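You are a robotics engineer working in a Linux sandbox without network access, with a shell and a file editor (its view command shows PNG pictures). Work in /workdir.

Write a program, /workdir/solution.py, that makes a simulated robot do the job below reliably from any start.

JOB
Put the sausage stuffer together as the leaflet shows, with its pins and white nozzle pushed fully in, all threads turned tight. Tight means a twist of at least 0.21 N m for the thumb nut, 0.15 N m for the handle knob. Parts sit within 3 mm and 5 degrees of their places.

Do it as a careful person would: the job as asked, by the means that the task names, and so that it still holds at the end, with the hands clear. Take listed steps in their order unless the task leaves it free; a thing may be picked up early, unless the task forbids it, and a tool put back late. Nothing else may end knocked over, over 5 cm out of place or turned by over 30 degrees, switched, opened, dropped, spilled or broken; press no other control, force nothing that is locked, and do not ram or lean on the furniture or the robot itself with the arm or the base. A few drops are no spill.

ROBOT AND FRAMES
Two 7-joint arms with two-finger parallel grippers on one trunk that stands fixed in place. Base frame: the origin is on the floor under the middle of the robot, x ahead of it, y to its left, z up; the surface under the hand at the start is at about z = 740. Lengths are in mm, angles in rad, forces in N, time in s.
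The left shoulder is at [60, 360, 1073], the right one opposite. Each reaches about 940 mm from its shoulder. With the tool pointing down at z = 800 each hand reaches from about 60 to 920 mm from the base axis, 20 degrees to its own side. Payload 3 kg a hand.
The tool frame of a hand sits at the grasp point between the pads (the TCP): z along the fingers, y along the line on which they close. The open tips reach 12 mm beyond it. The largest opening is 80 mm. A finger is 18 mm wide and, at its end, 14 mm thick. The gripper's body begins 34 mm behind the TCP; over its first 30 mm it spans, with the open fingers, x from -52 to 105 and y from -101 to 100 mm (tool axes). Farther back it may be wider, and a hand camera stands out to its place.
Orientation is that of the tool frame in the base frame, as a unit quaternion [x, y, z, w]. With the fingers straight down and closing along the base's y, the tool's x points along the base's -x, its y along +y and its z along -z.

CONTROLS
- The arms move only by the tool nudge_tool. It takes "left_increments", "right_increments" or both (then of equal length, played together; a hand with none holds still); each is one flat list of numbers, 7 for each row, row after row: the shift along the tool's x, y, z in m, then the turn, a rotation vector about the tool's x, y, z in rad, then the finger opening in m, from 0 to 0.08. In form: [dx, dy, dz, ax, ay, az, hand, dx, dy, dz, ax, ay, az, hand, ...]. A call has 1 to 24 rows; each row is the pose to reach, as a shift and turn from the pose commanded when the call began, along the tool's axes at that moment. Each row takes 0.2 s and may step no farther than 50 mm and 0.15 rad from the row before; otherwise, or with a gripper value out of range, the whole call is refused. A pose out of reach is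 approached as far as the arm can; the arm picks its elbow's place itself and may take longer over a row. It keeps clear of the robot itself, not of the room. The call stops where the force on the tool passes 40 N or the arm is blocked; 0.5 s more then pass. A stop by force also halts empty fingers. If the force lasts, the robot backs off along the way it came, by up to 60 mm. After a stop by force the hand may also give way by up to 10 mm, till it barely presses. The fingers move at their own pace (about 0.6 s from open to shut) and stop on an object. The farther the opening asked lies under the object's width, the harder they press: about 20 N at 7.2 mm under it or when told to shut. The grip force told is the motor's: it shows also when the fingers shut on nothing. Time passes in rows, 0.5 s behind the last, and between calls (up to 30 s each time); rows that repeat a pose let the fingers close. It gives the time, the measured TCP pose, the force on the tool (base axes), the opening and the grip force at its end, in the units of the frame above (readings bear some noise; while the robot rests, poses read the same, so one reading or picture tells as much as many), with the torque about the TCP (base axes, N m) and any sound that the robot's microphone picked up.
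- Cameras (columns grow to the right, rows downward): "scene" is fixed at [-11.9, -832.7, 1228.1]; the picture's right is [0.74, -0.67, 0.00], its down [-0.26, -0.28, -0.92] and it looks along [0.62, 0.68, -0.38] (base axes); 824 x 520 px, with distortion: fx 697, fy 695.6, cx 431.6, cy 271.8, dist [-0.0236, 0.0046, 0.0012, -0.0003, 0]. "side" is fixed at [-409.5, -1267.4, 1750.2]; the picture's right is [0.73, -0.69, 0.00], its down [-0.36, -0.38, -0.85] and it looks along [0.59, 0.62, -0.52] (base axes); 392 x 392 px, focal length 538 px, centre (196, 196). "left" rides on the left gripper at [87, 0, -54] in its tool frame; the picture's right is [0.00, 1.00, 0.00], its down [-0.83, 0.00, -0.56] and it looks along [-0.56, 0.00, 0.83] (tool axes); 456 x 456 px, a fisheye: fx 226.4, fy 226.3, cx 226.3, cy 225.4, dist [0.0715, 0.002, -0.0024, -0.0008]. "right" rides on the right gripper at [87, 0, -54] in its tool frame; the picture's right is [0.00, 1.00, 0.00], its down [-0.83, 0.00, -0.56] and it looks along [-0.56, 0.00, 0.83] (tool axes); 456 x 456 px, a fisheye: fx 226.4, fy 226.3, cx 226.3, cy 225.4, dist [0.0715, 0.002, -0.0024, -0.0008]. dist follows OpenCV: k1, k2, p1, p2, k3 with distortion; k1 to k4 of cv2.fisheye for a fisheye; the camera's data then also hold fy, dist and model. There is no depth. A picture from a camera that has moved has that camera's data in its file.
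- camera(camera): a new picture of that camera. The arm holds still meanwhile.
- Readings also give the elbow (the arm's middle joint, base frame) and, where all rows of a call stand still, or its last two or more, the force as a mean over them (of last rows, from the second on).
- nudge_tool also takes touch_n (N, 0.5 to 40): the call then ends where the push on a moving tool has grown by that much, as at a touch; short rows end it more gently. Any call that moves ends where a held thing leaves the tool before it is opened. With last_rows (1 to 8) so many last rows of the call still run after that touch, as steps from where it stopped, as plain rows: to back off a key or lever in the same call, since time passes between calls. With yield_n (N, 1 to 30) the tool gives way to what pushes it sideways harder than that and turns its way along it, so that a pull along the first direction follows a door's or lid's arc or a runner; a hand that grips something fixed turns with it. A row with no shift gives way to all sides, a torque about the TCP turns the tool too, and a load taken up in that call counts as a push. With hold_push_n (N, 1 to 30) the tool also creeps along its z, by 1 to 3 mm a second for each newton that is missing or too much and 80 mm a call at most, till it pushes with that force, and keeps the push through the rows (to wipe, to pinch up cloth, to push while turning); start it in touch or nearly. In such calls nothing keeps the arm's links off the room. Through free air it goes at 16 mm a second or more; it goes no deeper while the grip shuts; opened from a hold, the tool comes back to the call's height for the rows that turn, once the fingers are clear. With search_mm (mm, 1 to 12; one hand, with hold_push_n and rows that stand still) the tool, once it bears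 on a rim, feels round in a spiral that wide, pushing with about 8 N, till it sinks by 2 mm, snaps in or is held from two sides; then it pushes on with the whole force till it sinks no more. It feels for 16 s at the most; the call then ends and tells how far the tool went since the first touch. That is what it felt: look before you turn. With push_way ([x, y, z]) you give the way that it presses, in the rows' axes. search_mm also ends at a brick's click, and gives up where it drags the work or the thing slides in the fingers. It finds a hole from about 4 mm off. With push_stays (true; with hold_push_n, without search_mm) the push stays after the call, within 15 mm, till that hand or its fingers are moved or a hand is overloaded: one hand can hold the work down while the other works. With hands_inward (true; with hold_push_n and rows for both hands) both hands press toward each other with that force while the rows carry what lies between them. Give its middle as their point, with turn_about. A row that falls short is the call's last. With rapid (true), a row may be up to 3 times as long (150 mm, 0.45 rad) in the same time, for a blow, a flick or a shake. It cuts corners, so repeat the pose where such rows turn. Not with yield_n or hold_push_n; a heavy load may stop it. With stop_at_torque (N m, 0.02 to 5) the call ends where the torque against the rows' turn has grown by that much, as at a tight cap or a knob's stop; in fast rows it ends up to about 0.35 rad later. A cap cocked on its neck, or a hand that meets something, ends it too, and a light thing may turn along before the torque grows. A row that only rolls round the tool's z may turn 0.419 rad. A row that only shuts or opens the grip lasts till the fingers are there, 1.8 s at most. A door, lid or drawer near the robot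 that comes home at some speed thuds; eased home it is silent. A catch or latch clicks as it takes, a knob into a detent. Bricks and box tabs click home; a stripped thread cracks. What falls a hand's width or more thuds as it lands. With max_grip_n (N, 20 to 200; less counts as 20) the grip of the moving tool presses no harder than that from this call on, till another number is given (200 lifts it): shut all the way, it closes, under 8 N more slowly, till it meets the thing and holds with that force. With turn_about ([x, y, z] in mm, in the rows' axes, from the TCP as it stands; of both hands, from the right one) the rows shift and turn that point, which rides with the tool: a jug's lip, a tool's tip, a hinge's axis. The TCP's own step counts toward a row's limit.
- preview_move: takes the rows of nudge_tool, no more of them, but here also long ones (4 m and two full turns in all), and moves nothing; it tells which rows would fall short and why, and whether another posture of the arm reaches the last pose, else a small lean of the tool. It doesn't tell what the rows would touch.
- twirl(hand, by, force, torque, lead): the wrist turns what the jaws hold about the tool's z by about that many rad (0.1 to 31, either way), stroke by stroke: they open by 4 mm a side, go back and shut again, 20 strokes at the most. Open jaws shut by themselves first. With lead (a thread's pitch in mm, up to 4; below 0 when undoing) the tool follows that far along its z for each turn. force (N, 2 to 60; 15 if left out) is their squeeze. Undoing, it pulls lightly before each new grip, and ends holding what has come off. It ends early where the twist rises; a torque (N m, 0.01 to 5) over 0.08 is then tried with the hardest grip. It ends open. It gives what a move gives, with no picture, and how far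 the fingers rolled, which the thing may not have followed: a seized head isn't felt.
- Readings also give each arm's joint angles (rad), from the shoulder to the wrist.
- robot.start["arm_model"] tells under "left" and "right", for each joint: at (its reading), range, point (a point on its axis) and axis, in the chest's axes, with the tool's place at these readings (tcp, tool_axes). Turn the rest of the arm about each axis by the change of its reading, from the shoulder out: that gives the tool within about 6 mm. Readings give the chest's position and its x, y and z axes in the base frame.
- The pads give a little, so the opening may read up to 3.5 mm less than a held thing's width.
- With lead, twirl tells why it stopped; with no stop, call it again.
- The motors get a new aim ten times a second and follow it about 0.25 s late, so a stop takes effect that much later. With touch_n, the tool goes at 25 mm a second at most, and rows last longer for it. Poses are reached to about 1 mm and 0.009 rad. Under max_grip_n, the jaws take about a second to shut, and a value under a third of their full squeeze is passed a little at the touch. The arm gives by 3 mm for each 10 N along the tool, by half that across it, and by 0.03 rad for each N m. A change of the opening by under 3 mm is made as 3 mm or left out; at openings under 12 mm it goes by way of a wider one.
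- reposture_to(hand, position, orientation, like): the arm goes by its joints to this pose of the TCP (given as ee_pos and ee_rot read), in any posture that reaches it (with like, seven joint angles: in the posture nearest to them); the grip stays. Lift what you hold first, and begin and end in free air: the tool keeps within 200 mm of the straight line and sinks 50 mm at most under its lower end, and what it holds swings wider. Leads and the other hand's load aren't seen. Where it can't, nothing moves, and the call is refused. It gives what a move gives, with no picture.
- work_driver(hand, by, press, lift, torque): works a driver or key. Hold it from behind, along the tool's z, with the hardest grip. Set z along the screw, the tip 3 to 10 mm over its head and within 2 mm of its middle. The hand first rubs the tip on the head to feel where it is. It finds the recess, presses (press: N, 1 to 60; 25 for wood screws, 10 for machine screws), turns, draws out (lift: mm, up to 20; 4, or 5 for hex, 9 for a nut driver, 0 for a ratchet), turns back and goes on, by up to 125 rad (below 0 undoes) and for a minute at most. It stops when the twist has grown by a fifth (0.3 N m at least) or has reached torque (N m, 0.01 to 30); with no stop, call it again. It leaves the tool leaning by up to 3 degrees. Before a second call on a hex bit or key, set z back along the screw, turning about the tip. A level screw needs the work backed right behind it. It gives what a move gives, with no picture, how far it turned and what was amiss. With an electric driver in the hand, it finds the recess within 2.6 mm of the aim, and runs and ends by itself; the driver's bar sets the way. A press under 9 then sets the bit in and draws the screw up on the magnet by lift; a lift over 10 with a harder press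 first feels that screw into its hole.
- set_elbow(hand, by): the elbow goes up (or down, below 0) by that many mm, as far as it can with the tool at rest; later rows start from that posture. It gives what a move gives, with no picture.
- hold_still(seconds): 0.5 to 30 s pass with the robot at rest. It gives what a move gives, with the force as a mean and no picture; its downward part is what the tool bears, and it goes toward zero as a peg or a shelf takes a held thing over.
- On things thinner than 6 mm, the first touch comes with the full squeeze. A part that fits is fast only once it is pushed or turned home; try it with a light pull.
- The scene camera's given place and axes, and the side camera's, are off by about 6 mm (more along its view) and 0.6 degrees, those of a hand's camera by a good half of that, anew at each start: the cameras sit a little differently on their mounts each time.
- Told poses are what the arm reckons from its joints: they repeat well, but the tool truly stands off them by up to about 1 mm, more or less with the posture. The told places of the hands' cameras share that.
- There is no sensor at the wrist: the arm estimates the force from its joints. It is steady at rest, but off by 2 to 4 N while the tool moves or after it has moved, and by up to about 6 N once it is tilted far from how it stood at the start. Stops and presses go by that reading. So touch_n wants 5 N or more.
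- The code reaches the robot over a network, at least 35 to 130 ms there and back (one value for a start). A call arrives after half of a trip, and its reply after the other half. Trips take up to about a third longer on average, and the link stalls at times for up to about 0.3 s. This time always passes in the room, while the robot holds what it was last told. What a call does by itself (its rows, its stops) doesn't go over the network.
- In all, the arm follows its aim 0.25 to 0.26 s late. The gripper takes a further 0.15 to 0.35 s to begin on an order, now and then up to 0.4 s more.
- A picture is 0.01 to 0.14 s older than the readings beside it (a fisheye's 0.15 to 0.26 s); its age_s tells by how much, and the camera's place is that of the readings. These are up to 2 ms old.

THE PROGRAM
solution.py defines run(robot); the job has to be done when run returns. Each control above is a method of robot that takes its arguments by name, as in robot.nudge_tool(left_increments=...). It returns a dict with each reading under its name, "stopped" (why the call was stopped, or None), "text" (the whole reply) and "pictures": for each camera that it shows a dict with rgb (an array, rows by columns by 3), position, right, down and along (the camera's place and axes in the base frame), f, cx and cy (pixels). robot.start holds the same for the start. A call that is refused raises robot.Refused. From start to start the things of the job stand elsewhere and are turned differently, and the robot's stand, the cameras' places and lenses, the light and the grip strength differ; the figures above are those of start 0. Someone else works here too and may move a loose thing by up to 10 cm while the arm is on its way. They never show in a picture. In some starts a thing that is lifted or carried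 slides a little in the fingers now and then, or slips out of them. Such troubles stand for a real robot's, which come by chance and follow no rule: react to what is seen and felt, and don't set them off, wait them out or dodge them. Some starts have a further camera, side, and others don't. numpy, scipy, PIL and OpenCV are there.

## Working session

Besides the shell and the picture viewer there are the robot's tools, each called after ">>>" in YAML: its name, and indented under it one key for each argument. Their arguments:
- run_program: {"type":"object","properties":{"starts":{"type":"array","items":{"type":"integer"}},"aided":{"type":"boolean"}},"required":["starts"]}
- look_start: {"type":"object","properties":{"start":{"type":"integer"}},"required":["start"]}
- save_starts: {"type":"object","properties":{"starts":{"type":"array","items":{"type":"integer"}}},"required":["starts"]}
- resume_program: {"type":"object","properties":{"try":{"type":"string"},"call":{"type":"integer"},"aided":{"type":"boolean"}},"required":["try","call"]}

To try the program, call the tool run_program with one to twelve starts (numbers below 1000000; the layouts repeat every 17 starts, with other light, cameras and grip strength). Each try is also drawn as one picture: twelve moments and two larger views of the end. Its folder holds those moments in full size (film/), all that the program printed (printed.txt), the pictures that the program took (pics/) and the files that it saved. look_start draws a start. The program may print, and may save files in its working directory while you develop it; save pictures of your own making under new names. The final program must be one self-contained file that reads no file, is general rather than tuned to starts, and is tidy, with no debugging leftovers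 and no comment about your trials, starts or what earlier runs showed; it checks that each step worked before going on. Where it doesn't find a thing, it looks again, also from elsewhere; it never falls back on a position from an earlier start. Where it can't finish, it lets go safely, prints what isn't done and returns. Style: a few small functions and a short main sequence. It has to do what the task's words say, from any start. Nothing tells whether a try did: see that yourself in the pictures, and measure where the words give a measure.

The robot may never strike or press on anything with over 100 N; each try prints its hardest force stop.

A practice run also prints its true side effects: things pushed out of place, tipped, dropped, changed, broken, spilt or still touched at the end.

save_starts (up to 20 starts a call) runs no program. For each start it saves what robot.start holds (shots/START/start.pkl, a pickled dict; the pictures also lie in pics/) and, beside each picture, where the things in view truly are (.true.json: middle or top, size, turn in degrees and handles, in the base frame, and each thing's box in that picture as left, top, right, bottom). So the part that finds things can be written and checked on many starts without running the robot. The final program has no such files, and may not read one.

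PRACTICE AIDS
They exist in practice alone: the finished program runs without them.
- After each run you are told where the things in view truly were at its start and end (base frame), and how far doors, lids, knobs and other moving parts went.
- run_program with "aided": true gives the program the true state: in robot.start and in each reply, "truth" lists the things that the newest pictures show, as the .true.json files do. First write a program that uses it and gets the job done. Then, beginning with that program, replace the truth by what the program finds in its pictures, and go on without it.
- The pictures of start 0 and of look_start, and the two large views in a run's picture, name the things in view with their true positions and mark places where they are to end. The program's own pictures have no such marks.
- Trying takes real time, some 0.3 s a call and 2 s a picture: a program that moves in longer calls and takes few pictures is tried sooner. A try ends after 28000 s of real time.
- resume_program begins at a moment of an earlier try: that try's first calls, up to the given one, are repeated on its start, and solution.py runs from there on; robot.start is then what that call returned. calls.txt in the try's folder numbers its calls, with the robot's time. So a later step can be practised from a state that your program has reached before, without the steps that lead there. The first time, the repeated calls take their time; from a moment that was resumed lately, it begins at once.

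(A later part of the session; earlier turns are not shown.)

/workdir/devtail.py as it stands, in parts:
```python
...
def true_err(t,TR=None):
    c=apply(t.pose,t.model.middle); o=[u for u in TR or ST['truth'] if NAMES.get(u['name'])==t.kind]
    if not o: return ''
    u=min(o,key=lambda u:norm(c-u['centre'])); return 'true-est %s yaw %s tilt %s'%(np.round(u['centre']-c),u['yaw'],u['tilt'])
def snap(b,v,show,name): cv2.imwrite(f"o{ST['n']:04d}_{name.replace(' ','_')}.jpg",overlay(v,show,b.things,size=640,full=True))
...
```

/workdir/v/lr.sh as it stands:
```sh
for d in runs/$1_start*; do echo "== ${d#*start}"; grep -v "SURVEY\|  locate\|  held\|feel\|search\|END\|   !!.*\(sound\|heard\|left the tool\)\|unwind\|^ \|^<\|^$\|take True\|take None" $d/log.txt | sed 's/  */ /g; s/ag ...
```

>>> run_program:
  starts: [0,1,3,4,7,12]
  aided: true

```text
start 0: the program ran to its end; ended at 588 s after 271 calls; force stops 1, the hardest at 40 N; side effects: none; picture: runs/069_start0/film.png
truly, at the start (base frame, mm): stuffer base middle [636.0, -150.0, 768.0], turned -90.0 degrees; column middle [728.0, 148.0, 834.0], turned -109.0 degrees; lock pin middle [516.0, -224.0, 748.0], turned -177.0 degrees; column middle [710.0, 96.0, 834.0], turned -109.0 degrees; lock pin middle [435.0, -8.0, 748.0], turned 150.0 degrees; stuffer barrel middle [634.0, -367.0, 797.0], turned 118.0 degrees; wide nozzle middle [646.0, 126.0, 770.0], turned -91.0 degrees; plunger middle [551.0, -572.0, 850.0], turned -177.0 degrees; barrel cover middle [476.0, -403.0, 754.0], turned -132.0 degrees; cross bar middle [583.0, 258.0, 746.0], turned 7.0 degrees; plunger handle middle [465.0, 115.0, 748.0], turned 150.0 degrees; narrow nozzle middle [692.0, 46.0, 827.0],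 turned -109.0 degrees; thumb nut middle [497.0, -21.0, 751.0], turned -103.0 degrees; thumb nut middle [759.0, -83.0, 751.0], turned -55.0 degrees; handle knob middle [473.0, -93.0, 752.0], turned 7.0 degrees; parts holder middle [676.0, 113.0, 767.0], turned -109.0 degrees
truly, at the end (base frame, mm): stuffer base middle [636.0, -150.0, 768.0], turned -90.0 degrees; column middle [728.0, 148.0, 834.0], turned -109.0 degrees; lock pin middle [516.0, -224.0, 748.0], turned -177.0 degrees; column middle [710.0, 96.0, 834.0], turned -109.0 degrees; lock pin middle [435.0, -8.0, 748.0], turned 150.0 degrees; stuffer barrel middle [649.0, -361.0, 797.0], turned 147.0 degrees; wide nozzle middle [646.0, 126.0, 770.0], turned -91.0 degrees; plunger middle [646.0, -546.0, 850.0], turned -174.0 degrees; barrel cover middle [476.0, -403.0, 754.0], turned -132.0 degrees; cross bar middle [583.0, 258.0, 746.0], turned 7.0 degrees; plunger handle middle [465.0, 115.0, 748.0], turned 150.0 degrees; narrow nozzle middle [692.0, 46.0, 827.0], turned -109.0 degrees; thumb nut middle [497.0, -21.0, 751.0], turned -103.0 degrees; thumb nut middle [759.0, -83.0, 751.0], turned -55.0 degrees; handle knob middle [473.0, -93.0, 752.0], turned 7.0 degrees

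start 1: the program ran to its end; ended at 810 s after 357 calls; force stops 0; side effects: none; picture: runs/069_start1/film.png
truly, at the start (base frame, mm): stuffer base middle [672.0, -140.0, 768.0], turned -88.0 degrees; column middle [717.0, 186.0, 834.0], turned -62.0 degrees; lock pin middle [783.0, -255.0, 748.0], turned -177.0 degrees; column middle [742.0, 137.0, 834.0], turned -62.0 degrees; lock pin middle [520.0, -208.0, 748.0], turned -161.0 degrees; stuffer barrel middle [785.0, -389.0, 797.0], turned 152.0 degrees; wide nozzle middle [677.0, 112.0, 770.0], turned -44.0 degrees; plunger middle [774.0, -552.0, 850.0], turned -82.0 degrees; barrel cover middle [625.0, -469.0, 754.0], turned -129.0 degrees; cross bar middle [580.0, 130.0, 746.0], turned -90.0 degrees; plunger handle middle [511.0, 185.0, 748.0], turned -112.0 degrees; narrow nozzle middle [767.0, 90.0, 827.0], turned -62.0 degrees; thumb nut middle [469.0, 60.0, 751.0], turned 55.0 degrees; thumb nut middle [550.0, -277.0, 751.0], turned 175.0 degrees; handle knob middle [483.0, -311.0, 752.0], turned 136.0 degrees; parts holder middle [707.0, 125.0, 767.0], turned -62.0 degrees
truly, at the end (base frame, mm): stuffer base middle [672.0, -140.0, 768.0], turned -88.0 degrees; column middle [717.0, 186.0, 834.0], turned -62.0 degrees; lock pin middle [783.0, -255.0, 748.0], turned -177.0 degrees; column middle [742.0, 137.0, 834.0], turned -62.0 degrees; lock pin middle [520.0, -208.0, 748.0], turned -161.0 degrees; stuffer barrel middle [748.0, -378.0, 797.0], turned 131.0 degrees; wide nozzle middle [677.0, 112.0, 770.0], turned -44.0 degrees; plunger middle [649.0, -597.0, 850.0], turned -19.0 degrees; barrel cover middle [625.0, -469.0, 754.0], turned -129.0 degrees; cross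 bar middle [580.0, 130.0, 746.0], turned -90.0 degrees; plunger handle middle [511.0, 185.0, 748.0], turned -112.0 degrees; narrow nozzle middle [767.0, 90.0, 827.0], turned -62.0 degrees; thumb nut middle [469.0, 60.0, 751.0], turned 55.0 degrees; thumb nut middle [550.0, -277.0, 751.0], turned 175.0 degrees; handle knob middle [483.0, -311.0, 752.0], turned 136.0 degrees

start 3: the program ran to its end; ended at 283 s after 135 calls; force stops 1, the hardest at 40 N; side effects: none; picture: runs/069_start3/film.png
truly, at the start (base frame, mm): stuffer base middle [679.0, -23.0, 768.0], turned -175.0 degrees; column middle [767.0, 331.0, 834.0], turned -86.0 degrees; lock pin middle [660.0, 144.0, 748.0], turned -111.0 degrees; column middle [770.0, 277.0, 834.0], turned -86.0 degrees; lock pin middle [508.0, -87.0, 748.0], turned -176.0 degrees; stuffer barrel middle [734.0, -260.0, 797.0], turned 140.0 degrees; wide nozzle middle [700.0, 279.0, 770.0], turned -68.0 degrees; plunger middle [633.0, -487.0, 850.0], turned -130.0 degrees; barrel cover middle [569.0, -200.0, 754.0], turned 64.0 degrees; cross bar middle [560.0, 303.0, 746.0], turned 105.0 degrees; plunger handle middle [462.0, 80.0, 748.0], turned -110.0 degrees; narrow nozzle middle [774.0, 224.0, 827.0], turned -86.0 degrees; thumb nut middle [418.0, -334.0, 751.0], turned -104.0 degrees; thumb nut middle [505.0, -312.0, 751.0], turned 120.0 degrees; handle knob middle [473.0, -255.0, 752.0], turned -11.0 degrees; parts holder middle [733.0, 279.0, 767.0], turned -86.0 degrees
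truly, at the end (base frame, mm): stuffer base middle [679.0, -23.0, 768.0], turned -175.0 degrees; column middle [767.0, 331.0, 834.0], turned -86.0 degrees; lock pin middle [660.0, 144.0, 748.0], turned -111.0 degrees; column middle [770.0, 277.0, 834.0], turned -86.0 degrees; lock pin middle [508.0, -87.0, 748.0], turned -176.0 degrees; stuffer barrel middle [703.0, -341.0, 797.0], turned 140.0 degrees; wide nozzle middle [700.0, 279.0, 770.0], turned -68.0 degrees; plunger middle [670.0, -520.0, 850.0], turned -153.0 degrees; barrel cover middle [569.0, -200.0, 754.0], turned 64.0 degrees; cross bar middle [560.0, 303.0, 746.0], turned 105.0 degrees; plunger handle middle [462.0, 80.0, 748.0], turned -110.0 degrees; narrow nozzle middle [774.0, 224.0, 827.0], turned -86.0 degrees; thumb nut middle [418.0, -334.0, 751.0], turned -104.0 degrees; thumb nut middle [505.0, -312.0, 751.0], turned 120.0 degrees; handle knob middle [473.0, -255.0, 752.0], turned -11.0 degrees

start 4: the program ran to its end; ended at 303 s after 175 calls; force stops 0; side effects: none; picture: runs/069_start4/film.png
truly, at the start (base frame, mm): stuffer base middle [552.0, -14.0, 768.0], turned -171.0 degrees; column middle [686.0, 276.0, 834.0], turned -102.0 degrees; lock pin middle [431.0, 132.0, 748.0], turned -62.0 degrees; column middle [675.0, 222.0, 834.0], turned -102.0 degrees; lock pin middle [580.0, 116.0, 748.0], turned 85.0 degrees; stuffer barrel middle [575.0, -247.0, 797.0], turned 8.0 degrees; wide nozzle middle [608.0, 244.0, 770.0], turned -83.0 degrees; plunger middle [667.0, -421.0, 850.0], turned -65.0 degrees; barrel cover middle [430.0, -297.0, 754.0], turned 171.0 degrees; cross bar middle [521.0, 269.0, 746.0], turned 87.0 degrees; plunger handle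 middle [430.0, 225.0, 748.0], turned 43.0 degrees; narrow nozzle middle [664.0, 170.0, 827.0], turned -102.0 degrees; thumb nut middle [419.0, -196.0, 751.0], turned -114.0 degrees; thumb nut middle [359.0, -189.0, 751.0], turned -90.0 degrees; handle knob middle [579.0, -421.0, 752.0], turned 156.0 degrees; leaflet middle [857.0, -119.0, 873.0], turned -98.0 degrees
truly, at the end (base frame, mm): stuffer base middle [552.0, -14.0, 768.0], turned -171.0 degrees; column middle [686.0, 276.0, 834.0], turned -102.0 degrees; lock pin middle [431.0, 132.0, 748.0], turned -62.0 degrees; column middle [675.0, 222.0, 834.0], turned -102.0 degrees; lock pin middle [580.0, 116.0, 748.0], turned 85.0 degrees; stuffer barrel middle [410.0, -584.0, 777.0], turned -124.0 degrees; wide nozzle middle [608.0, 244.0, 770.0], turned -83.0 degrees; plunger middle [707.0, -490.0, 850.0], turned -67.0 degrees; barrel cover middle [430.0, -297.0, 754.0], turned 171.0 degrees; cross bar middle [521.0, 269.0, 746.0], turned 87.0 degrees; plunger handle middle [430.0, 225.0, 748.0], turned 43.0 degrees; narrow nozzle middle [664.0, 170.0, 827.0], turned -102.0 degrees; thumb nut middle [419.0, -196.0, 751.0], turned -114.0 degrees; thumb nut middle [359.0, -189.0, 751.0], turned -90.0 degrees; handle knob middle [579.0, -421.0, 752.0], turned 156.0 degrees
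CRASH   File "solution.py", line 946, in travel
    arm.move(*self.route(arm, goal), step=25 if self.load(arm) else 40)
              ~~~~~~~~~~^^^^^^^^^^^
  File "solution.py", line 942, in route
    raise Trouble("no free way for the %s arm" % arm.side)
<run_path>.Trouble: no free way for the right arm

start 7: the program ran to its end; ended at 663 s after 314 calls; force stops 0; side effects: none; picture: runs/069_start7/film.png
truly, at the start (base frame, mm): stuffer base middle [740.0, -74.0, 768.0], turned 106.0 degrees; column middle [785.0, 253.0, 834.0], turned -102.0 degrees; lock pin middle [578.0, -41.0, 748.0], turned -101.0 degrees; column middle [773.0, 199.0, 834.0], turned -102.0 degrees; lock pin middle [478.0, 44.0, 748.0], turned -176.0 degrees; stuffer barrel middle [624.0, -341.0, 797.0], turned -18.0 degrees; wide nozzle middle [706.0, 221.0, 770.0], turned -83.0 degrees; plunger middle [800.0, -375.0, 850.0], turned 97.0 degrees; barrel cover middle [589.0, -487.0, 754.0], turned -77.0 degrees; cross bar middle [578.0, 241.0, 746.0], turned 87.0 degrees; plunger handle middle [486.0, 279.0, 748.0], turned 10.0 degrees; narrow nozzle middle [762.0, 148.0, 827.0], turned -102.0 degrees; thumb nut middle [814.0, -249.0, 751.0], turned 81.0 degrees; thumb nut middle [600.0, -229.0, 751.0], turned 104.0 degrees; handle knob middle [489.0, -159.0, 752.0], turned -158.0 degrees; parts holder middle [738.0, 212.0, 767.0], turned -102.0 degrees
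truly, at the end (base frame, mm): stuffer base middle [740.0, -74.0, 768.0], turned 106.0 degrees; column middle [785.0, 253.0, 834.0], turned -102.0 degrees; lock pin middle [578.0, -41.0, 748.0], turned -101.0 degrees; column middle [773.0, 199.0, 834.0], turned -102.0 degrees; lock pin middle [478.0, 44.0, 748.0], turned -176.0 degrees; stuffer barrel middle [693.0, -340.0, 797.0], turned -88.0 degrees; wide nozzle middle [706.0, 221.0, 770.0], turned -83.0 degrees; plunger middle [661.0, -650.0, 850.0], turned 71.0 degrees; barrel cover middle [589.0, -487.0, 754.0], turned -77.0 degrees; cross bar middle [578.0, 241.0, 746.0], turned 87.0 degrees; plunger handle middle [486.0, 279.0, 748.0], turned 10.0 degrees; narrow nozzle middle [762.0, 148.0, 827.0], turned -102.0 degrees; thumb nut middle [814.0, -249.0, 751.0], turned 81.0 degrees; thumb nut middle [600.0, -229.0, 751.0], turned 104.0 degrees; handle knob middle [489.0, -159.0, 752.0], turned -158.0 degrees

start 12: the program ran to its end; ended at 1495 s after 700 calls; force stops 0; side effects: none; picture: runs/069_start12/film.png
truly, at the start (base frame, mm): stuffer base middle [701.0, -156.0, 768.0], turned -90.0 degrees; column middle [711.0, 137.0, 834.0], turned -83.0 degrees; lock pin middle [476.0, -256.0, 748.0], turned -109.0 degrees; column middle [718.0, 82.0, 834.0], turned -83.0 degrees; lock pin middle [465.0, -4.0, 748.0], turned -72.0 degrees; stuffer barrel middle [708.0, -432.0, 797.0], turned 109.0 degrees; wide nozzle middle [648.0, 81.0, 770.0], turned -65.0 degrees; plunger middle [705.0, -595.0, 850.0], turned -30.0 degrees; barrel cover middle [523.0, -376.0, 754.0], turned -81.0 degrees; cross bar middle [514.0, 139.0, 746.0], turned -126.0 degrees; plunger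 handle middle [652.0, 260.0, 748.0], turned -76.0 degrees; narrow nozzle middle [724.0, 29.0, 827.0], turned -83.0 degrees; thumb nut middle [518.0, -99.0, 751.0], turned -80.0 degrees; thumb nut middle [534.0, -187.0, 751.0], turned -88.0 degrees; handle knob middle [429.0, -364.0, 752.0], turned -108.0 degrees; parts holder middle [680.0, 83.0, 767.0], turned -83.0 degrees
truly, at the end (base frame, mm): stuffer base middle [701.0, -156.0, 768.0], turned -90.0 degrees; column middle [711.0, 137.0, 834.0], turned -83.0 degrees; lock pin middle [476.0, -256.0, 748.0], turned -109.0 degrees; column middle [718.0, 82.0, 834.0], turned -83.0 degrees; lock pin middle [465.0, -4.0, 748.0], turned -72.0 degrees; stuffer barrel middle [646.0, -490.0, 797.0], turned 179.0 degrees; wide nozzle middle [648.0, 81.0, 770.0], turned -65.0 degrees; plunger middle [550.0, -649.0, 850.0], turned -36.0 degrees; barrel cover middle [523.0, -376.0, 754.0], turned -81.0 degrees; cross bar middle [514.0, 139.0, 746.0], turned -126.0 degrees; plunger handle middle [652.0, 260.0, 748.0], turned -76.0 degrees; narrow nozzle middle [724.0, 29.0, 827.0], turned -83.0 degrees; thumb nut middle [518.0, -99.0, 751.0], turned -80.0 degrees; thumb nut middle [534.0, -187.0, 751.0], turned -88.0 degrees; handle knob middle [429.0, -364.0, 752.0], turned -108.0 degrees
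```

```bash
cd /workdir; for s in 0 1 3 4 7 12; do echo "== $s"; grep -v "locate\|feel\|SURVEY\|take True\|search.*True\|unwind\|File\|\^\^" runs/069_start$s/log.txt | sed 's/  */ /g; s/true-est//; s/examine/ex/' | cut -c1-140 | head -34; done
```

```text
== 0
26 search leaflet False [0.0 0.0 0.0] up 1.00 agr 0.00/0 col 0.19 
68 DROP barrel [ 708.9 -448.6 783.2]
97 search barrel False [ 767.9 -387.2 783.2] up 0.00 agr 0.23/1199 col 0.04  [-40.0 3.0 -0.0] yaw -142.0 tilt 90
109 ex barrel True at [ 684.9 -346.0 777.4] tip 90 fill 0.12 agr 0.54/1055 col 0.16  [-1.0 1.0 -0.0] yaw -142.0 tilt 90
109 PLAN haul barrel right from [ 710.0 -400.0] hd 128 to [ 710.0 -460.0] up 0.0 tilts [22, 22] cost 4
157 ex barrel True at [ 684.3 -405.9 777.4] tip 90 fill 0.10 agr 0.66/1129 col 0.13  [-0.0 1.0 -0.0] yaw -142.0 tilt 90
157 PLAN haul barrel right from [ 709.0 -459.0] hd 128 to [ 636.0 -365.0] up 1.0 tilts [50, 40] cost 0
207 ex barrel True at [ 649.4 -361.0 797.5] tip 0 fill 0.66 agr 0.44/1278 col 0.59  [-0.0 -0.0 -1.0] yaw 147.0 tilt 0
207 RECOVERED barrel up 1.00  [-0.0 -0.0 -1.0] yaw 147.0 tilt 0
219 !! nudge_tool right joints allow a turn about the tool's z of: [6.283, -0.873] | stops so far: 1, the hardest at 40 N | stopped in row 1
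219 TROUBLE1 the right arm stopped: stopped in row 14 (right hand): the force on the tool passed its limit at 40 N (the readings are from af
219 DROP plunger [ 787.0 -503.7 781.8]
257 ex plunger True at [ 645.7 -546.6 849.5] tip 0 agr 0.72/941 col 0.68  [0.0 1.0 0.0] yaw -174.0 tilt 0
268 ex barrel True at [ 648.9 -361.5 797.5] tip 0 fill 0.47 agr 0.51/1287 col 0.57  [ 0.0 0.0 -1.0] yaw 147.0 tilt 0
268 RECOVERED plunger up 1.00  [0.0 1.0 0.0] yaw -174.0 tilt 0
271 END t 588/660 cpu 248 mem 322
== 1
41 DROP plunger [ 725.1 -604.1 781.8]
69 search plunger False [ 786.2 -541.6 781.8] up -0.17 agr 0.26/844 col 0.00  [-97.0 -43.0 -1.0] yaw -72.0 tilt 100
82 ex plunger True at [ 589.5 -625.5 762.8] tip 100 fill 0.46 agr 0.47/1009 col 0.55  [-1.0 1.0 -1.0] yaw -72.0 tilt 100
82 PLAN haul plunger right from [ 686.0 -578.0] hd -154 to [ 579.0 -631.0] up 1.0 tilts [0, 30] cost 21
133 ex plunger True at [ 647.3 -595.0 849.5] tip 0 fill 0.58 agr 0.36/941 col 0.70  [ 2.0 -2.0 0.0] yaw -19.0 tilt 0
133 RECOVERED plunger up 1.00  [ 2.0 -2.0 0.0] yaw -19.0 tilt 0
147 DROP barrel [ 785.3 -493.0 783.2]
176 search barrel False [ 841.5 -432.2 783.2] up 0.00 agr 0.22/1063 col 0.00  [-51.0 -61.0 -0.0] yaw -162.0 tilt 90
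187 ex barrel True at [ 769.9 -436.8 777.0] tip 90 fill 0.42 agr 0.48/1095 col 0.07  [-1.0 -1.0 -0.0] yaw -162.0 tilt 90
197 ex plunger True at [ 647.7 -595.3 849.5] tip 0 fill 0.59 agr 0.36/940 col 0.70  [ 1.0 -2.0 0.0] yaw -19.0 tilt 0
197 TROUBLE no move
236 ex plunger True at [ 652.5 -597.1 849.5] tip 0 fill 0.59 agr 0.48/940 col 0.75  [-4.0 0.0 0.0] yaw -19.0 tilt 0
247 ex barrel True at [ 769.3 -434.6 777.0] tip 90 fill 0.38 agr 0.45/1311 col 0.08  [-0.0 -3.0 -0.0] yaw -162.0 tilt 90
247 TROUBLE no move
285 ex plunger True at [ 648.1 -599.1 849.5] tip 0 fill 0.61 agr 0.55/938 col 0.72  [1.0 2.0 0.0] yaw -19.0 tilt 0
296 ex barrel True at [ 769.4 -434.6 777.4] tip 90 fill 0.37 agr 0.46/1168 col 0.22  [-0.0 -3.0 -0.0] yaw -162.0 tilt 90
296 PLAN haul barrel right from [ 775.0 -493.0] hd 108 to [ 737.0 -379.0] up 1.0 tilts [50, 40] cost 0
343 ex plunger True at [ 651.1 -594.9 849.5] tip 0 fill 0.57 agr 0.37/940 col 0.72  [-2.0 -2.0 0.0] yaw -19.0 tilt 0
354 ex barrel True at [ 750.4 -376.9 797.5] tip 0 fill 0.43 agr 0.44/1223 col 0.59  [-2.0 -1.0 -1.0] yaw 131.0 tilt 0
354 RECOVERED barrel up 1.00  [-2.0 -1.0 -1.0] yaw 131.0 tilt 0
357 END t 810/842 cpu 312 mem 323
== 3
38 !! nudge_tool right joints allow a turn about the tool's z of: [6.283, -0.873] | stops so far: 1, the hardest at 40 N | stopped in row 11
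38 TROUBLE1 the right arm stopped: stopped in row 11 (right hand): the force on the tool passed its limit at 40 N (the readings are from aft
38 DROP plunger [ 749.7 -478.9 781.8]
76 ex plunger True at [ 670.0 -519.8 849.5] tip 0 fill 0.50 agr 0.53/940 col 0.71  [-0.0 -0.0 0.0] yaw -153.0 tilt 0
76 RECOVERED plunger up 1.00  [-0.0 -0.0 0.0] yaw -153.0 tilt 0
82 take None width 29.6
82 TROUBLE0 the barrel is no longer where it was
82 DROP barrel [ 721.9 -269.6 740.0]
121 ex plunger True at [ 670.0 -519.5 849.5] tip 0 fill 0.50 agr 0.55/938 col 0.73  [ 0.0 -0.0 0.0] yaw -153.0 tilt 0
132 ex barrel False at [ 703.0 -342.1 797.5] tip 0 fill 0.71 agr 0.27/1334 col 0.62  [-0.0 1.0 -0.0] yaw 140.0 tilt 0
132 RECOVERED barrel up 1.00  [-0.0 1.0 -0.0] yaw 140.0 tilt 0
135 END t 282/305 cpu 78 mem 217
== 4
26 search leaflet False [0.0 0.0 0.0] up 1.00 agr 0.00/0 col 0.06 
68 DROP plunger [ 718.3 -484.3 781.8]
95 search plunger False [ 775.4 -425.9 781.8] up -0.17 agr 0.24/902 col 0.00  [-81.0 -82.0 -1.0] yaw -35.0 tilt 100
107 ex plunger True at [ 625.1 -591.2 762.8] tip 100 fill 0.20 agr 0.54/992 col 0.30  [-0.0 0.0 -1.0] yaw -35.0 tilt 100
107 PLAN haul plunger right from [ 694.0 -508.0] hd -130 to [ 662.0 -547.0] up 1.0 tilts [0, 30] cost 21
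155 ex plunger True at [ 706.2 -490.3 849.5] tip 0 agr 0.77/938 col 0.69  [1.0 0.0 0.0] yaw -67.0 tilt 0
155 RECOVERED plunger up 1.00  [1.0 0.0 0.0] yaw -67.0 tilt 0
171 DROP barrel [ 498.0 -599.3 783.2]
172 TROUBLE no free way for the right arm
173 TROUBLE no free way for the right arm
174 TROUBLE no free way for the right arm
174 GAVE UP
175 Traceback (most recent call last):
 try: globals().get('experiment',_run)(R)
 let_go(b)
 bench.park(arm)
 self.travel(arm, arm.home)
 arm.move(*self.route(arm, goal), step=25 if self.load(arm) else 40)
 raise Trouble("no free way for the %s arm" % arm.side)
<run_path>.Trouble: no free way for the right arm

175 END t 303/301 cpu 53 mem 279
== 7
42 DROP plunger [ 684.3 -609.1 781.8]
71 search plunger False [ 743.8 -548.0 781.8] up -0.17 agr 0.34/736 col 0.00  [-80.0 -88.0 -1.0] yaw 151.0 tilt 100
83 ex plunger False at [ 408.6 -688.0 849.5] tip 0 fill 0.53 agr 0.26/942 col 0.16  [183.0 -28.0 -88.0] yaw 151.0 tilt 100
96 ex plunger False at [ 408.6 -520.0 849.5] tip 0 fill 0.61 agr 0.26/897 col 0.05  [ 183.0 -196.0 -88.0] yaw 151.0 tilt 100
123 search plunger False [ 743.5 -548.4 781.8] up -0.17 agr 0.32/1415 col 0.00  [-81.0 -86.0 -1.0] yaw 151.0 tilt 100
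135 ex plunger True at [ 591.2 -715.5 762.8] tip 100 fill 0.21 agr 0.50/978 col 0.27  [ 1.0 -1.0 -1.0] yaw 151.0 tilt 100
135 PLAN haul plunger right from [ 668.0 -639.0] hd -135 to [ 583.0 -724.0] up 1.0 tilts [0, 30] cost 21
186 ex plunger True at [ 660.0 -649.7 849.5] tip 0 agr 0.74/1012 col 0.66  [ 1.0 -0.0 0.0] yaw 71.0 tilt 0
186 RECOVERED plunger up 1.00  [ 1.0 -0.0 0.0] yaw 71.0 tilt 0
201 DROP barrel [ 783.0 -395.5 783.2]
230 search barrel False [ 842.8 -333.0 783.2] up 0.00 agr 0.31/1180 col 0.04  [-115.0 -47.0 -0.0] yaw -158.0 tilt 90
242 ex barrel True at [ 715.1 -324.0 777.4] tip 90 fill 0.15 agr 0.62/1007 col 0.19  [-24.0 -10.0 -0.0] yaw -158.0 tilt 90
252 ex plunger True at [ 660.2 -649.7 849.5] tip 0 agr 0.67/1012 col 0.60  [ 1.0 -0.0 0.0] yaw 71.0 tilt 0
252 PLAN haul barrel right from [ 725.0 -382.0] hd 112 to [ 706.0 -336.0] up 1.0 tilts [50, 40] cost 1
299 ex plunger True at [ 659.0 -650.3 849.5] tip 0 fill 0.35 agr 0.56/1013 col 0.63  [2.0 0.0 0.0] yaw 71.0 tilt 0
311 ex barrel True at [ 691.6 -340.0 797.5] tip 0 fill 0.46 agr 0.42/1342 col 0.46  [ 1.0 0.0 -1.0] yaw -88.0 tilt 0
311 RECOVERED barrel up 1.00  [ 1.0 0.0 -1.0] yaw -88.0 tilt 0
314 END t 663/627 cpu 165 mem 352
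== 12
41 DROP plunger [ 589.2 -608.5 781.8]
70 search plunger False [ 648.4 -549.5 781.8] up -0.17 agr 0.28/654 col 0.00  [-81.0 -82.0 -1.0] yaw -46.0 tilt 100
81 ex plunger False at [ 389.2 -536.0 849.5] tip 0 fill 0.53 agr 0.25/895 col 0.03  [ 102.0 -171.0 -88.0] yaw -46.0 tilt 100
93 ex plunger False at [ 537.2 -640.0 849.5] tip 0 fill 0.32 agr 0.26/941 col 0.19  [-46.0 -67.0 -88.0] yaw -46.0 tilt 100
120 search plunger False [ 647.8 -551.0 781.8] up -0.17 agr 0.28/1348 col 0.00  [-80.0 -80.0 -1.0] yaw -46.0 tilt 100
132 ex plunger False at [1105.2 -684.0 849.5] tip 0 fill 0.73 agr 0.23/419 col 0.01  [-614.0 -23.0 -88.0] yaw -46.0 tilt 100
144 ex plunger False at [ 389.2 -716.0 849.5] tip 0 fill 0.44 agr 0.24/942 col 0.11  [102.0 9.0 -88.0] yaw -46.0 tilt 100
172 search plunger False [ 647.4 -553.0 781.8] up -0.17 agr 0.28/2215 col 0.00  [-79.0 -79.0 -1.0] yaw -46.0 tilt 100
183 ex plunger False at [ 401.2 -356.0 881.5] tip 0 fill 0.30 agr 0.30/980 col 0.02  [ 90.0 -351.0 -120.0] yaw -46.0 tilt 100
196 ex plunger True at [ 788.6 -387.9 890.2] tip 114 fill 0.65 agr 0.29/595 col 0.34  [-298.0 -319.0 -128.0] yaw -46.0 tilt 100
196 TROUBLE no move
224 search plunger False [ 716.4 -318.6 934.7] up -0.41 agr 0.30/719 col 0.12  [-299.0 -320.0 -128.0] yaw -46.0 tilt 100
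235 ex plunger False at [ 389.2 -540.0 849.5] tip 0 fill 0.50 agr 0.28/895 col 0.05  [ 102.0 -167.0 -88.0] yaw -46.0 tilt 100
248 ex plunger False at [ 389.2 -716.0 849.5] tip 0 fill 0.41 agr 0.25/942 col 0.11  [102.0 9.0 -88.0] yaw -46.0 tilt 100
276 search plunger False [ 716.3 -318.2 934.7] up -0.41 agr 0.31/1433 col 0.23  [-298.0 -320.0 -128.0] yaw -46.0 tilt 100
287 ex plunger True at [ 492.5 -707.8 762.8] tip 100 fill 0.35 agr 0.53/852 col 0.44  [-1.0 1.0 -1.0] yaw -46.0 tilt 100
287 PLAN haul plunger right from [ 568.0 -631.0] hd -134 to [ 582.0 -617.0] up 1.0 tilts [0, 30] cost 21
295 TROUBLE the plunger is no longer where it was
324 search plunger False [ 570.0 -632.0 781.8] up -0.17 agr 0.42/414 col 0.28  [-5.0 3.0 -1.0] yaw -46.0 tilt 100
335 ex plunger False at [ 389.2 -540.0 849.5] tip 0 fill 0.35 agr 0.28/895 col 0.05  [ 102.0 -167.0 -88.0] yaw -46.0 tilt 100
348 ex plunger False at [ 389.2 -716.0 849.5] tip 0 fill 0.41 agr 0.26/942 col 0.11  [102.0 9.0 -88.0] yaw -46.0 tilt 100
376 search plunger False [ 570.4 -632.9 781.8] up -0.17 agr 0.45/912 col 0.33  [-5.0 4.0 -1.0] yaw -46.0 tilt 100
387 ex plunger False at [ 545.2 -652.0 849.5] tip 0 fill 0.35 agr 0.25/940 col 0.17  [-54.0 -55.0 -88.0] yaw -46.0 tilt 100
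398 ex plunger False at [1109.2 -680.0 849.5] tip 0 fill 0.71 agr 0.27/301 col 0.02  [-618.0 -27.0 -88.0] yaw -46.0 tilt 100
424 search plunger False [ 569.7 -631.8 781.8] up -0.17 agr 0.43/1651 col 0.30  [-4.0 3.0 -1.0] yaw -46.0 tilt 100
435 ex plunger True at [ 278.9 -355.5 762.8] tip 100 fill 0.56 agr 0.25/702 col 0.17  [ 212.0 -351.0 -1.0] yaw -46.0 tilt 100
435 TROUBLE no move
435 GAVE UP
452 DROP barrel [ 626.8 -554.6 783.2]
481 search plunger False [ 236.5 -454.1 781.8] up -0.17 agr 0.26/349 col 0.10  [ 213.0 -352.0 -1.0] yaw -46.0 tilt 100
481 search barrel False [ 685.8 -497.6 783.2] up 0.00 agr 0.27/912 col 0.04  [-58.0 9.0 -0.0] yaw -112.0 tilt 90
492 ex plunger False at [ 389.2 -540.0 849.5] tip 0 fill 0.49 agr 0.29/895 col 0.05  [ 102.0 -167.0 -88.0] yaw -46.0 tilt 100
504 ex plunger True at [ 543.0 -486.7 900.5] tip 8 fill 0.48 agr 0.28/1227 col 0.32  [ -52.0 -220.0 -139.0] yaw -46.0 tilt 100
517 ex barrel True at [ 565.6 -487.5 777.0] tip 90 fill 0.33 agr 0.71/924 col 0.06  [ 9.0 24.0 -0.0] yaw -112.0 tilt 90
```

```bash
cd /workdir; ls; wc -l src/*.py; ls runs | tail -20
```

```text
D4.pkl
D5.pkl
Dh.pkl
base4.pkl
base5.pkl
build.py
d1.py
d2.py
d3.py
dev.py
devtail.py
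dims.py
ed.py
exp.py
feas.py
fuzz.py
geo0.py
layouts.py
lg.sh
lib0.py
pics
pr.sh
runs
sfm.py
shots
sim.py
solution.py
src
start0
states
t1.py
t2.py
t3.py
t4.py
t5.py
t6.py
t7.py
t8.py
t9.py
tools.py
v
vis.py
   306 src/a_shapes.py
   139 src/b_arm.py
   414 src/c_vision.py
   113 src/d_bench.py
   102 src/e_grips.py
   348 src/f_plan.py
   208 src/g_survey.py
   290 src/h_work.py
    68 src/i_main.py
  1988 total
067_start55
067_start56
067_start57
067_start58
067_start59
067_start60
067_start61
067_start62
068_start0
068_start1
068_start12
068_start3
068_start4
068_start7
069_start0
069_start1
069_start12
069_start3
069_start4
069_start7
```

```bash
cd /workdir; cat src/g_survey.py
```

```text
# ---------------------------------------------------------------- keeping track of the things

LOOKOUTS = {"right": [(520, -500), (520, -190), (760, -190), (740, -480)], "left": [(520, 310), (520, 50), (740, 60), (760, 310)]}
# From where the table is looked at, round by round, and how clearly a thing then has to show.
OUTLOOKS = [(pose(), 0.66), (pose((-80, -80, 0), 50), 0.62), (pose((40, -100, 0), -50), 0.56)]
# How far off things may be: the base from near by, a part in its socket, a part that was just let go, and parts in the hand.
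NEAR, PLAY, LET_GO = (4, 4, 0.7, 0.08, 0.08, 2), (1, 1, 0, 0, 0, 1), (1.5, 1.5, 3, 1, 1, 2)
HELD = {None: (2, 0.7, 2, 0.5, 2, 0.3), "barrel": (3, 0.7, 2, 1, 2, 5), **dict.fromkeys(("pin", "nut", "knob"), (1, 0.5, 1, 0.1, 0.2, 0.1))}


def shows(views, thing, things, least=0.45):
    """Whether the thing is to be seen where it is thought to be. A column that stands only mirrors its surroundings."""
    share, count = agreement(views, thing, things)
    colour = 0.4 if thing.kind == "column" and thing.on else colouring(views, thing, things)[0]
    return count > 15 and share + 0.3 * min(colour, 0.6) > least


def tour(bench, outlook):
    """Pictures from high above the whole table."""
    views = []
    for arm in bench.arms:
        bench.turn_to(arm, 80)
        for spot in LOOKOUTS[arm.side]:
            arm.move(arm.within_reach(pose((*spot, TABLE + 335)) @ outlook @ tool_pose((0, 0, 0), 0, -10)), step=40)
            views.append(bench.look(arm))
        if arm.wood is None:
            arm.wood = table_tint(views[-4:])
            find_pads(views[-4:])
            fit(views[-4:], {}, [], (4, 2.5, 1.5), [arm])
    return views


def search(bench, thing, views, lost, least):
    """Looks all over the table for a lost thing in its usual rest."""
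    known, before = [t for t in bench.things if not any(t.rides(other) for other in lost if other is not thing)], (thing.place, thing.on)
    find(thing, views, known)
    turn_right(views, thing, known)
    if thing is bench.base:
        fit(views, {thing: FLAT}, known, (4, 2.5, 1.5, 1.2), bench.arms)
    if shows(views, thing, known, least):
        return True
    thing.place, thing.on = before
    return False


def inspect(bench, part):
    """Close pictures of a part from three sides, as flat as there is room for."""
    middle, others = apply(part.pose, part.model.middle), [t for t in bench.things if t is not part]
    arm = min(bench.arms, key=lambda arm: norm(arm.shoulder - middle))
    bench.turn_to(arm, 80)

    for yaw in heading(middle - arm.shoulder) - 45 * arm.sign + np.array([-105, 0, 105]):
        poses = [arm.within_reach(pose(middle, yaw + turn) @ tool_pose((-15 - part.model.radius, 0, height), 0, tilt))
                 for height in range(int(25 + part.model.radius), 400, 25) for tilt in (20, 0) for turn in (0, 25, -25)]
        poses = [T for T in poses if arm.strain(T) < 0.9 and bench.room(arm, T, 80) > 25]
        if poses:
            yield bench.look_from(arm, min(poses, key=lambda T: len(hiders(others, apply(T, CAMERA), [middle + 5 * UP]))))


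def examine(bench, part):
    """Finds out from close by how a part lies that may have fallen. Tells whether it was made out."""
    views, before = list(inspect(bench, part)), part.pose
    if not views:
        return False
    fit(views, {part: FLAT}, bench.things, CLOSING_IN)
    if shows(views, part, bench.things, 0.78):
        return True
    fitted, is_likely = part.pose, shows(views, part, bench.things, 0.55)
    is_filled = match(part, views, bench.things) > 0.4 and colouring(views, part, bench.things)[0] > 0.17
    if part.kind == "barrel":
        trace(part, views, bench.things)
    share, count = agreement(views, part, bench.things)
    if count > 100 and share > (0.43 if part.kind == "barrel" else 0.25 if is_filled else 0.5):
        return True
    part.put(fitted if is_likely else before)
    return is_likely


def is_on_its_seat(bench, part):
    """Finds out from close by whether a part that was let go on the base is there after all."""
    seat, views = next(seat for seat in SEATS if seat.kind == part.kind), list(inspect(bench, part))
    part.place = part.ideal
    fit(views, {bench.base: NEAR}, [t for t in bench.things if t is not part], CLOSING_IN[1:])
    try_places(part, [part.ideal @ pose(UP * left) for left in range(int(seat.short + seat.slack))], views, bench.things)
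    fit(views, {part: LET_GO}, bench.things, CLOSING_IN[2:])
    return shows(views, part, bench.things, 0.5)


def recover(bench, part, views, tried):
    """Examines the next two places where the views show the colours of a part that may lie anyhow."""
    before, most = (part.place, part.on), len(tried) + 2
    for guess in fallen_guesses(part, views, bench.things, np.maximum(TABLE_AREA, [(bench.edge or 370) - 25, -np.inf])):
        if len(tried) < most and all(norm((guess - other)[:2, 3]) > 50 + part.model.radius for other in tried):
            tried.append(guess)
            part.put(guess)
            if examine(bench, part):
                return True
    part.place, part.on = before
    return False


def survey(bench):
    """Finds out where everything is, and looks again from elsewhere while something is missing."""
    views, lost, tried = [], [t for t in bench.things if t.on is None or t in bench.doubtful], collections.defaultdict(list)
    for outlook, least in OUTLOOKS:
        views += tour(bench, outlook)
        for thing in lost:
            fit(views, {thing: PLAY if thing.on else FLAT}, bench.things)
        lost = [t for t in lost if not shows(views, t, bench.things, least - (0.1 if t.on else 0))]
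        for thing in list(lost):
            if thing.on is bench.base and is_on_its_seat(bench, thing) or search(bench, thing, views, lost, least):
                lost.remove(thing)
        for part in [t for t in lost if t.kind in GRIPS and (set(lost) <= bench.doubtful or outlook is OUTLOOKS[-1][0])]:
            if recover(bench, part, views, tried[part]):
                lost.remove(part)
        if not lost:
            break
    else:
        raise Trouble("cannot find the " + ", ".join(t.kind for t in lost))
    flat = [t for t in bench.things if t.on is None and not tried[t]]
    for thing in flat:
        turn_right(views, thing, bench.things)
    fit(views, {t: FLAT for t in flat if t.kind != "leaflet"}, bench.things, (2, 1.5, 1.2), bench.arms)
    for part in bench.doubtful.intersection(flat):
        examine(bench, part)
    bench.doubtful.update(t for t in tried if tried[t])
    bench.edge = bench.edge or min(apply(t.pose, t.model.cloud)[:, 0].min() for t in bench.things)


def check_neighbours(bench, view):
    for thing in bench.things:
        if thing.on is None and thing.kind in GRIPS and norm((thing.pose - view.tool)[:2, 3]) < 200:
            colour, in_sight = colouring([view], thing, bench.things)
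            if in_sight > 0.8 and colour < 0.08 and agreement([view], thing, bench.things, 3)[0] < 0.5:
                raise Trouble("the %s is no longer where it was" % thing.kind)


def turn_right(views, thing, things):
    """Tells the front of a thing from its back, by where its steel end shows."""
    if thing.on is None and thing.kind in LOOKALIKES and rest_of(thing.kind, thing.pose) == 0:
        turns, body = LOOKALIKES[thing.kind], thing.reduced(shape for shape in thing.model.shapes if shape.paint != "steel")
        cover = [body if t is thing else t for t in things]
        ends = [apply(thing.pose @ T, thing.model.painting("steel")[0]) for T in turns]
        ratings = [np.mean([(view.likeness(end, "steel") - 0.25) * view.sees(end, cover) for view in views]) for end in ends]
        thing.place = thing.place @ turns[np.argmax([ratings[0] + 0.02, *ratings[1:]])]
        fit(views, {thing: FLAT}, things, CLOSING_IN[1:])


def locate(bench, view, thing, from_above):
    """Takes a closer measure of a thing that stands on the table or on the holder."""
    if from_above or thing.on:
        fit([view], {thing.on or thing: FLAT}, bench.things, CLOSING_IN)
        turn_right([view], thing, bench.things)
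    fit([view], {thing: PLAY}, bench.things, CLOSING_IN[3:])
    if not shows([view], thing, bench.things):
        raise Trouble("the %s is no longer where it was" % thing.kind)
    check_neighbours(bench, view)


def locate_held(bench, view, part):
    """Finds out how the part sits in the fingers, where it may have slid or swung."""
    def fitted(place):
        part.place = place
        fit([view], {part: HELD.get(part.kind, HELD[None])}, bench.things, CLOSING_IN[1:])
        return agreement([view], part, bench.things)[0]

    share = fitted(part.gripped)
    drops = [pose(-view.tool[2, :3] * [depth, 0, depth]) for depth in range(-3, 30)]
    swings = [pose((x, 0, z), pitch=turn) for x, z, turn in itertools.product(range(-9, 10, 3), range(-3, 19, 3), range(-24, 25, 4))]
    for slides, within, margin in ((drops, 1.5, 0.06), (swings if share < 0.5 else [], 3, 0.15)):
        before = part.place
        try_places(part, [before] + [T @ before for T in slides], [view], bench.things, within)
        if part.place is not before and fitted(part.place) > share + margin:
            share, part.gripped = agreement([view], part, bench.things)[0], part.place
        else:
            part.place = before
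    if part.on.width < 5 and not shows([view], part, bench.things):
        raise Trouble("the %s is not in the hand" % part.kind)


def locate_stuffer(bench, view, hosts, reaches=CLOSING_IN, least=0.62):
    """Takes a closer measure of the base and of some parts on it, as far as the view shows them well."""
    base, before = bench.base, {t: t.place for t in hosts}
    things = [t for t in bench.things if t.kind != "white nozzle" or t.on is not base or t in hosts]
    frame = [base] + [t for t in bench.all("column") if t.on is base]
    in_sight = sum(agreement([view], t, things)[1] for t in frame) > 120
    base.place = pose((*base.place[:2, 3], TABLE), heading(base.place[:, 0])) if in_sight else base.place
    fit([view], {base: NEAR, **hosts} if in_sight else hosts, things, reaches)
    for host in hosts:
        if agreement([view], host, things)[0] < least:
            host.place = before[host]
    shares, counts = np.array([agreement([view], t, things) for t in frame]).T
    if in_sight and shares @ counts < 0.3 * counts.sum():
        raise Trouble("the base is no longer where it was")


def misplacement(bench, view, part):
    """How far a part on the base is seen to be off its ideal place, along its own axes."""
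    bench.doubtful.add(part)
    locate_stuffer(bench, view, {})
    locate_stuffer(bench, view, {part: LET_GO}, CLOSING_IN[1:], 0)
    if not shows([view], part, bench.things):
        raise Trouble("the %s is not in its place" % part.kind)
    off = untwist(inv(part.ideal) @ part.place)
    part.place = part.ideal @ twist(off * [1, 1, 1, 0, 0, 1])
    return off[:3]
```

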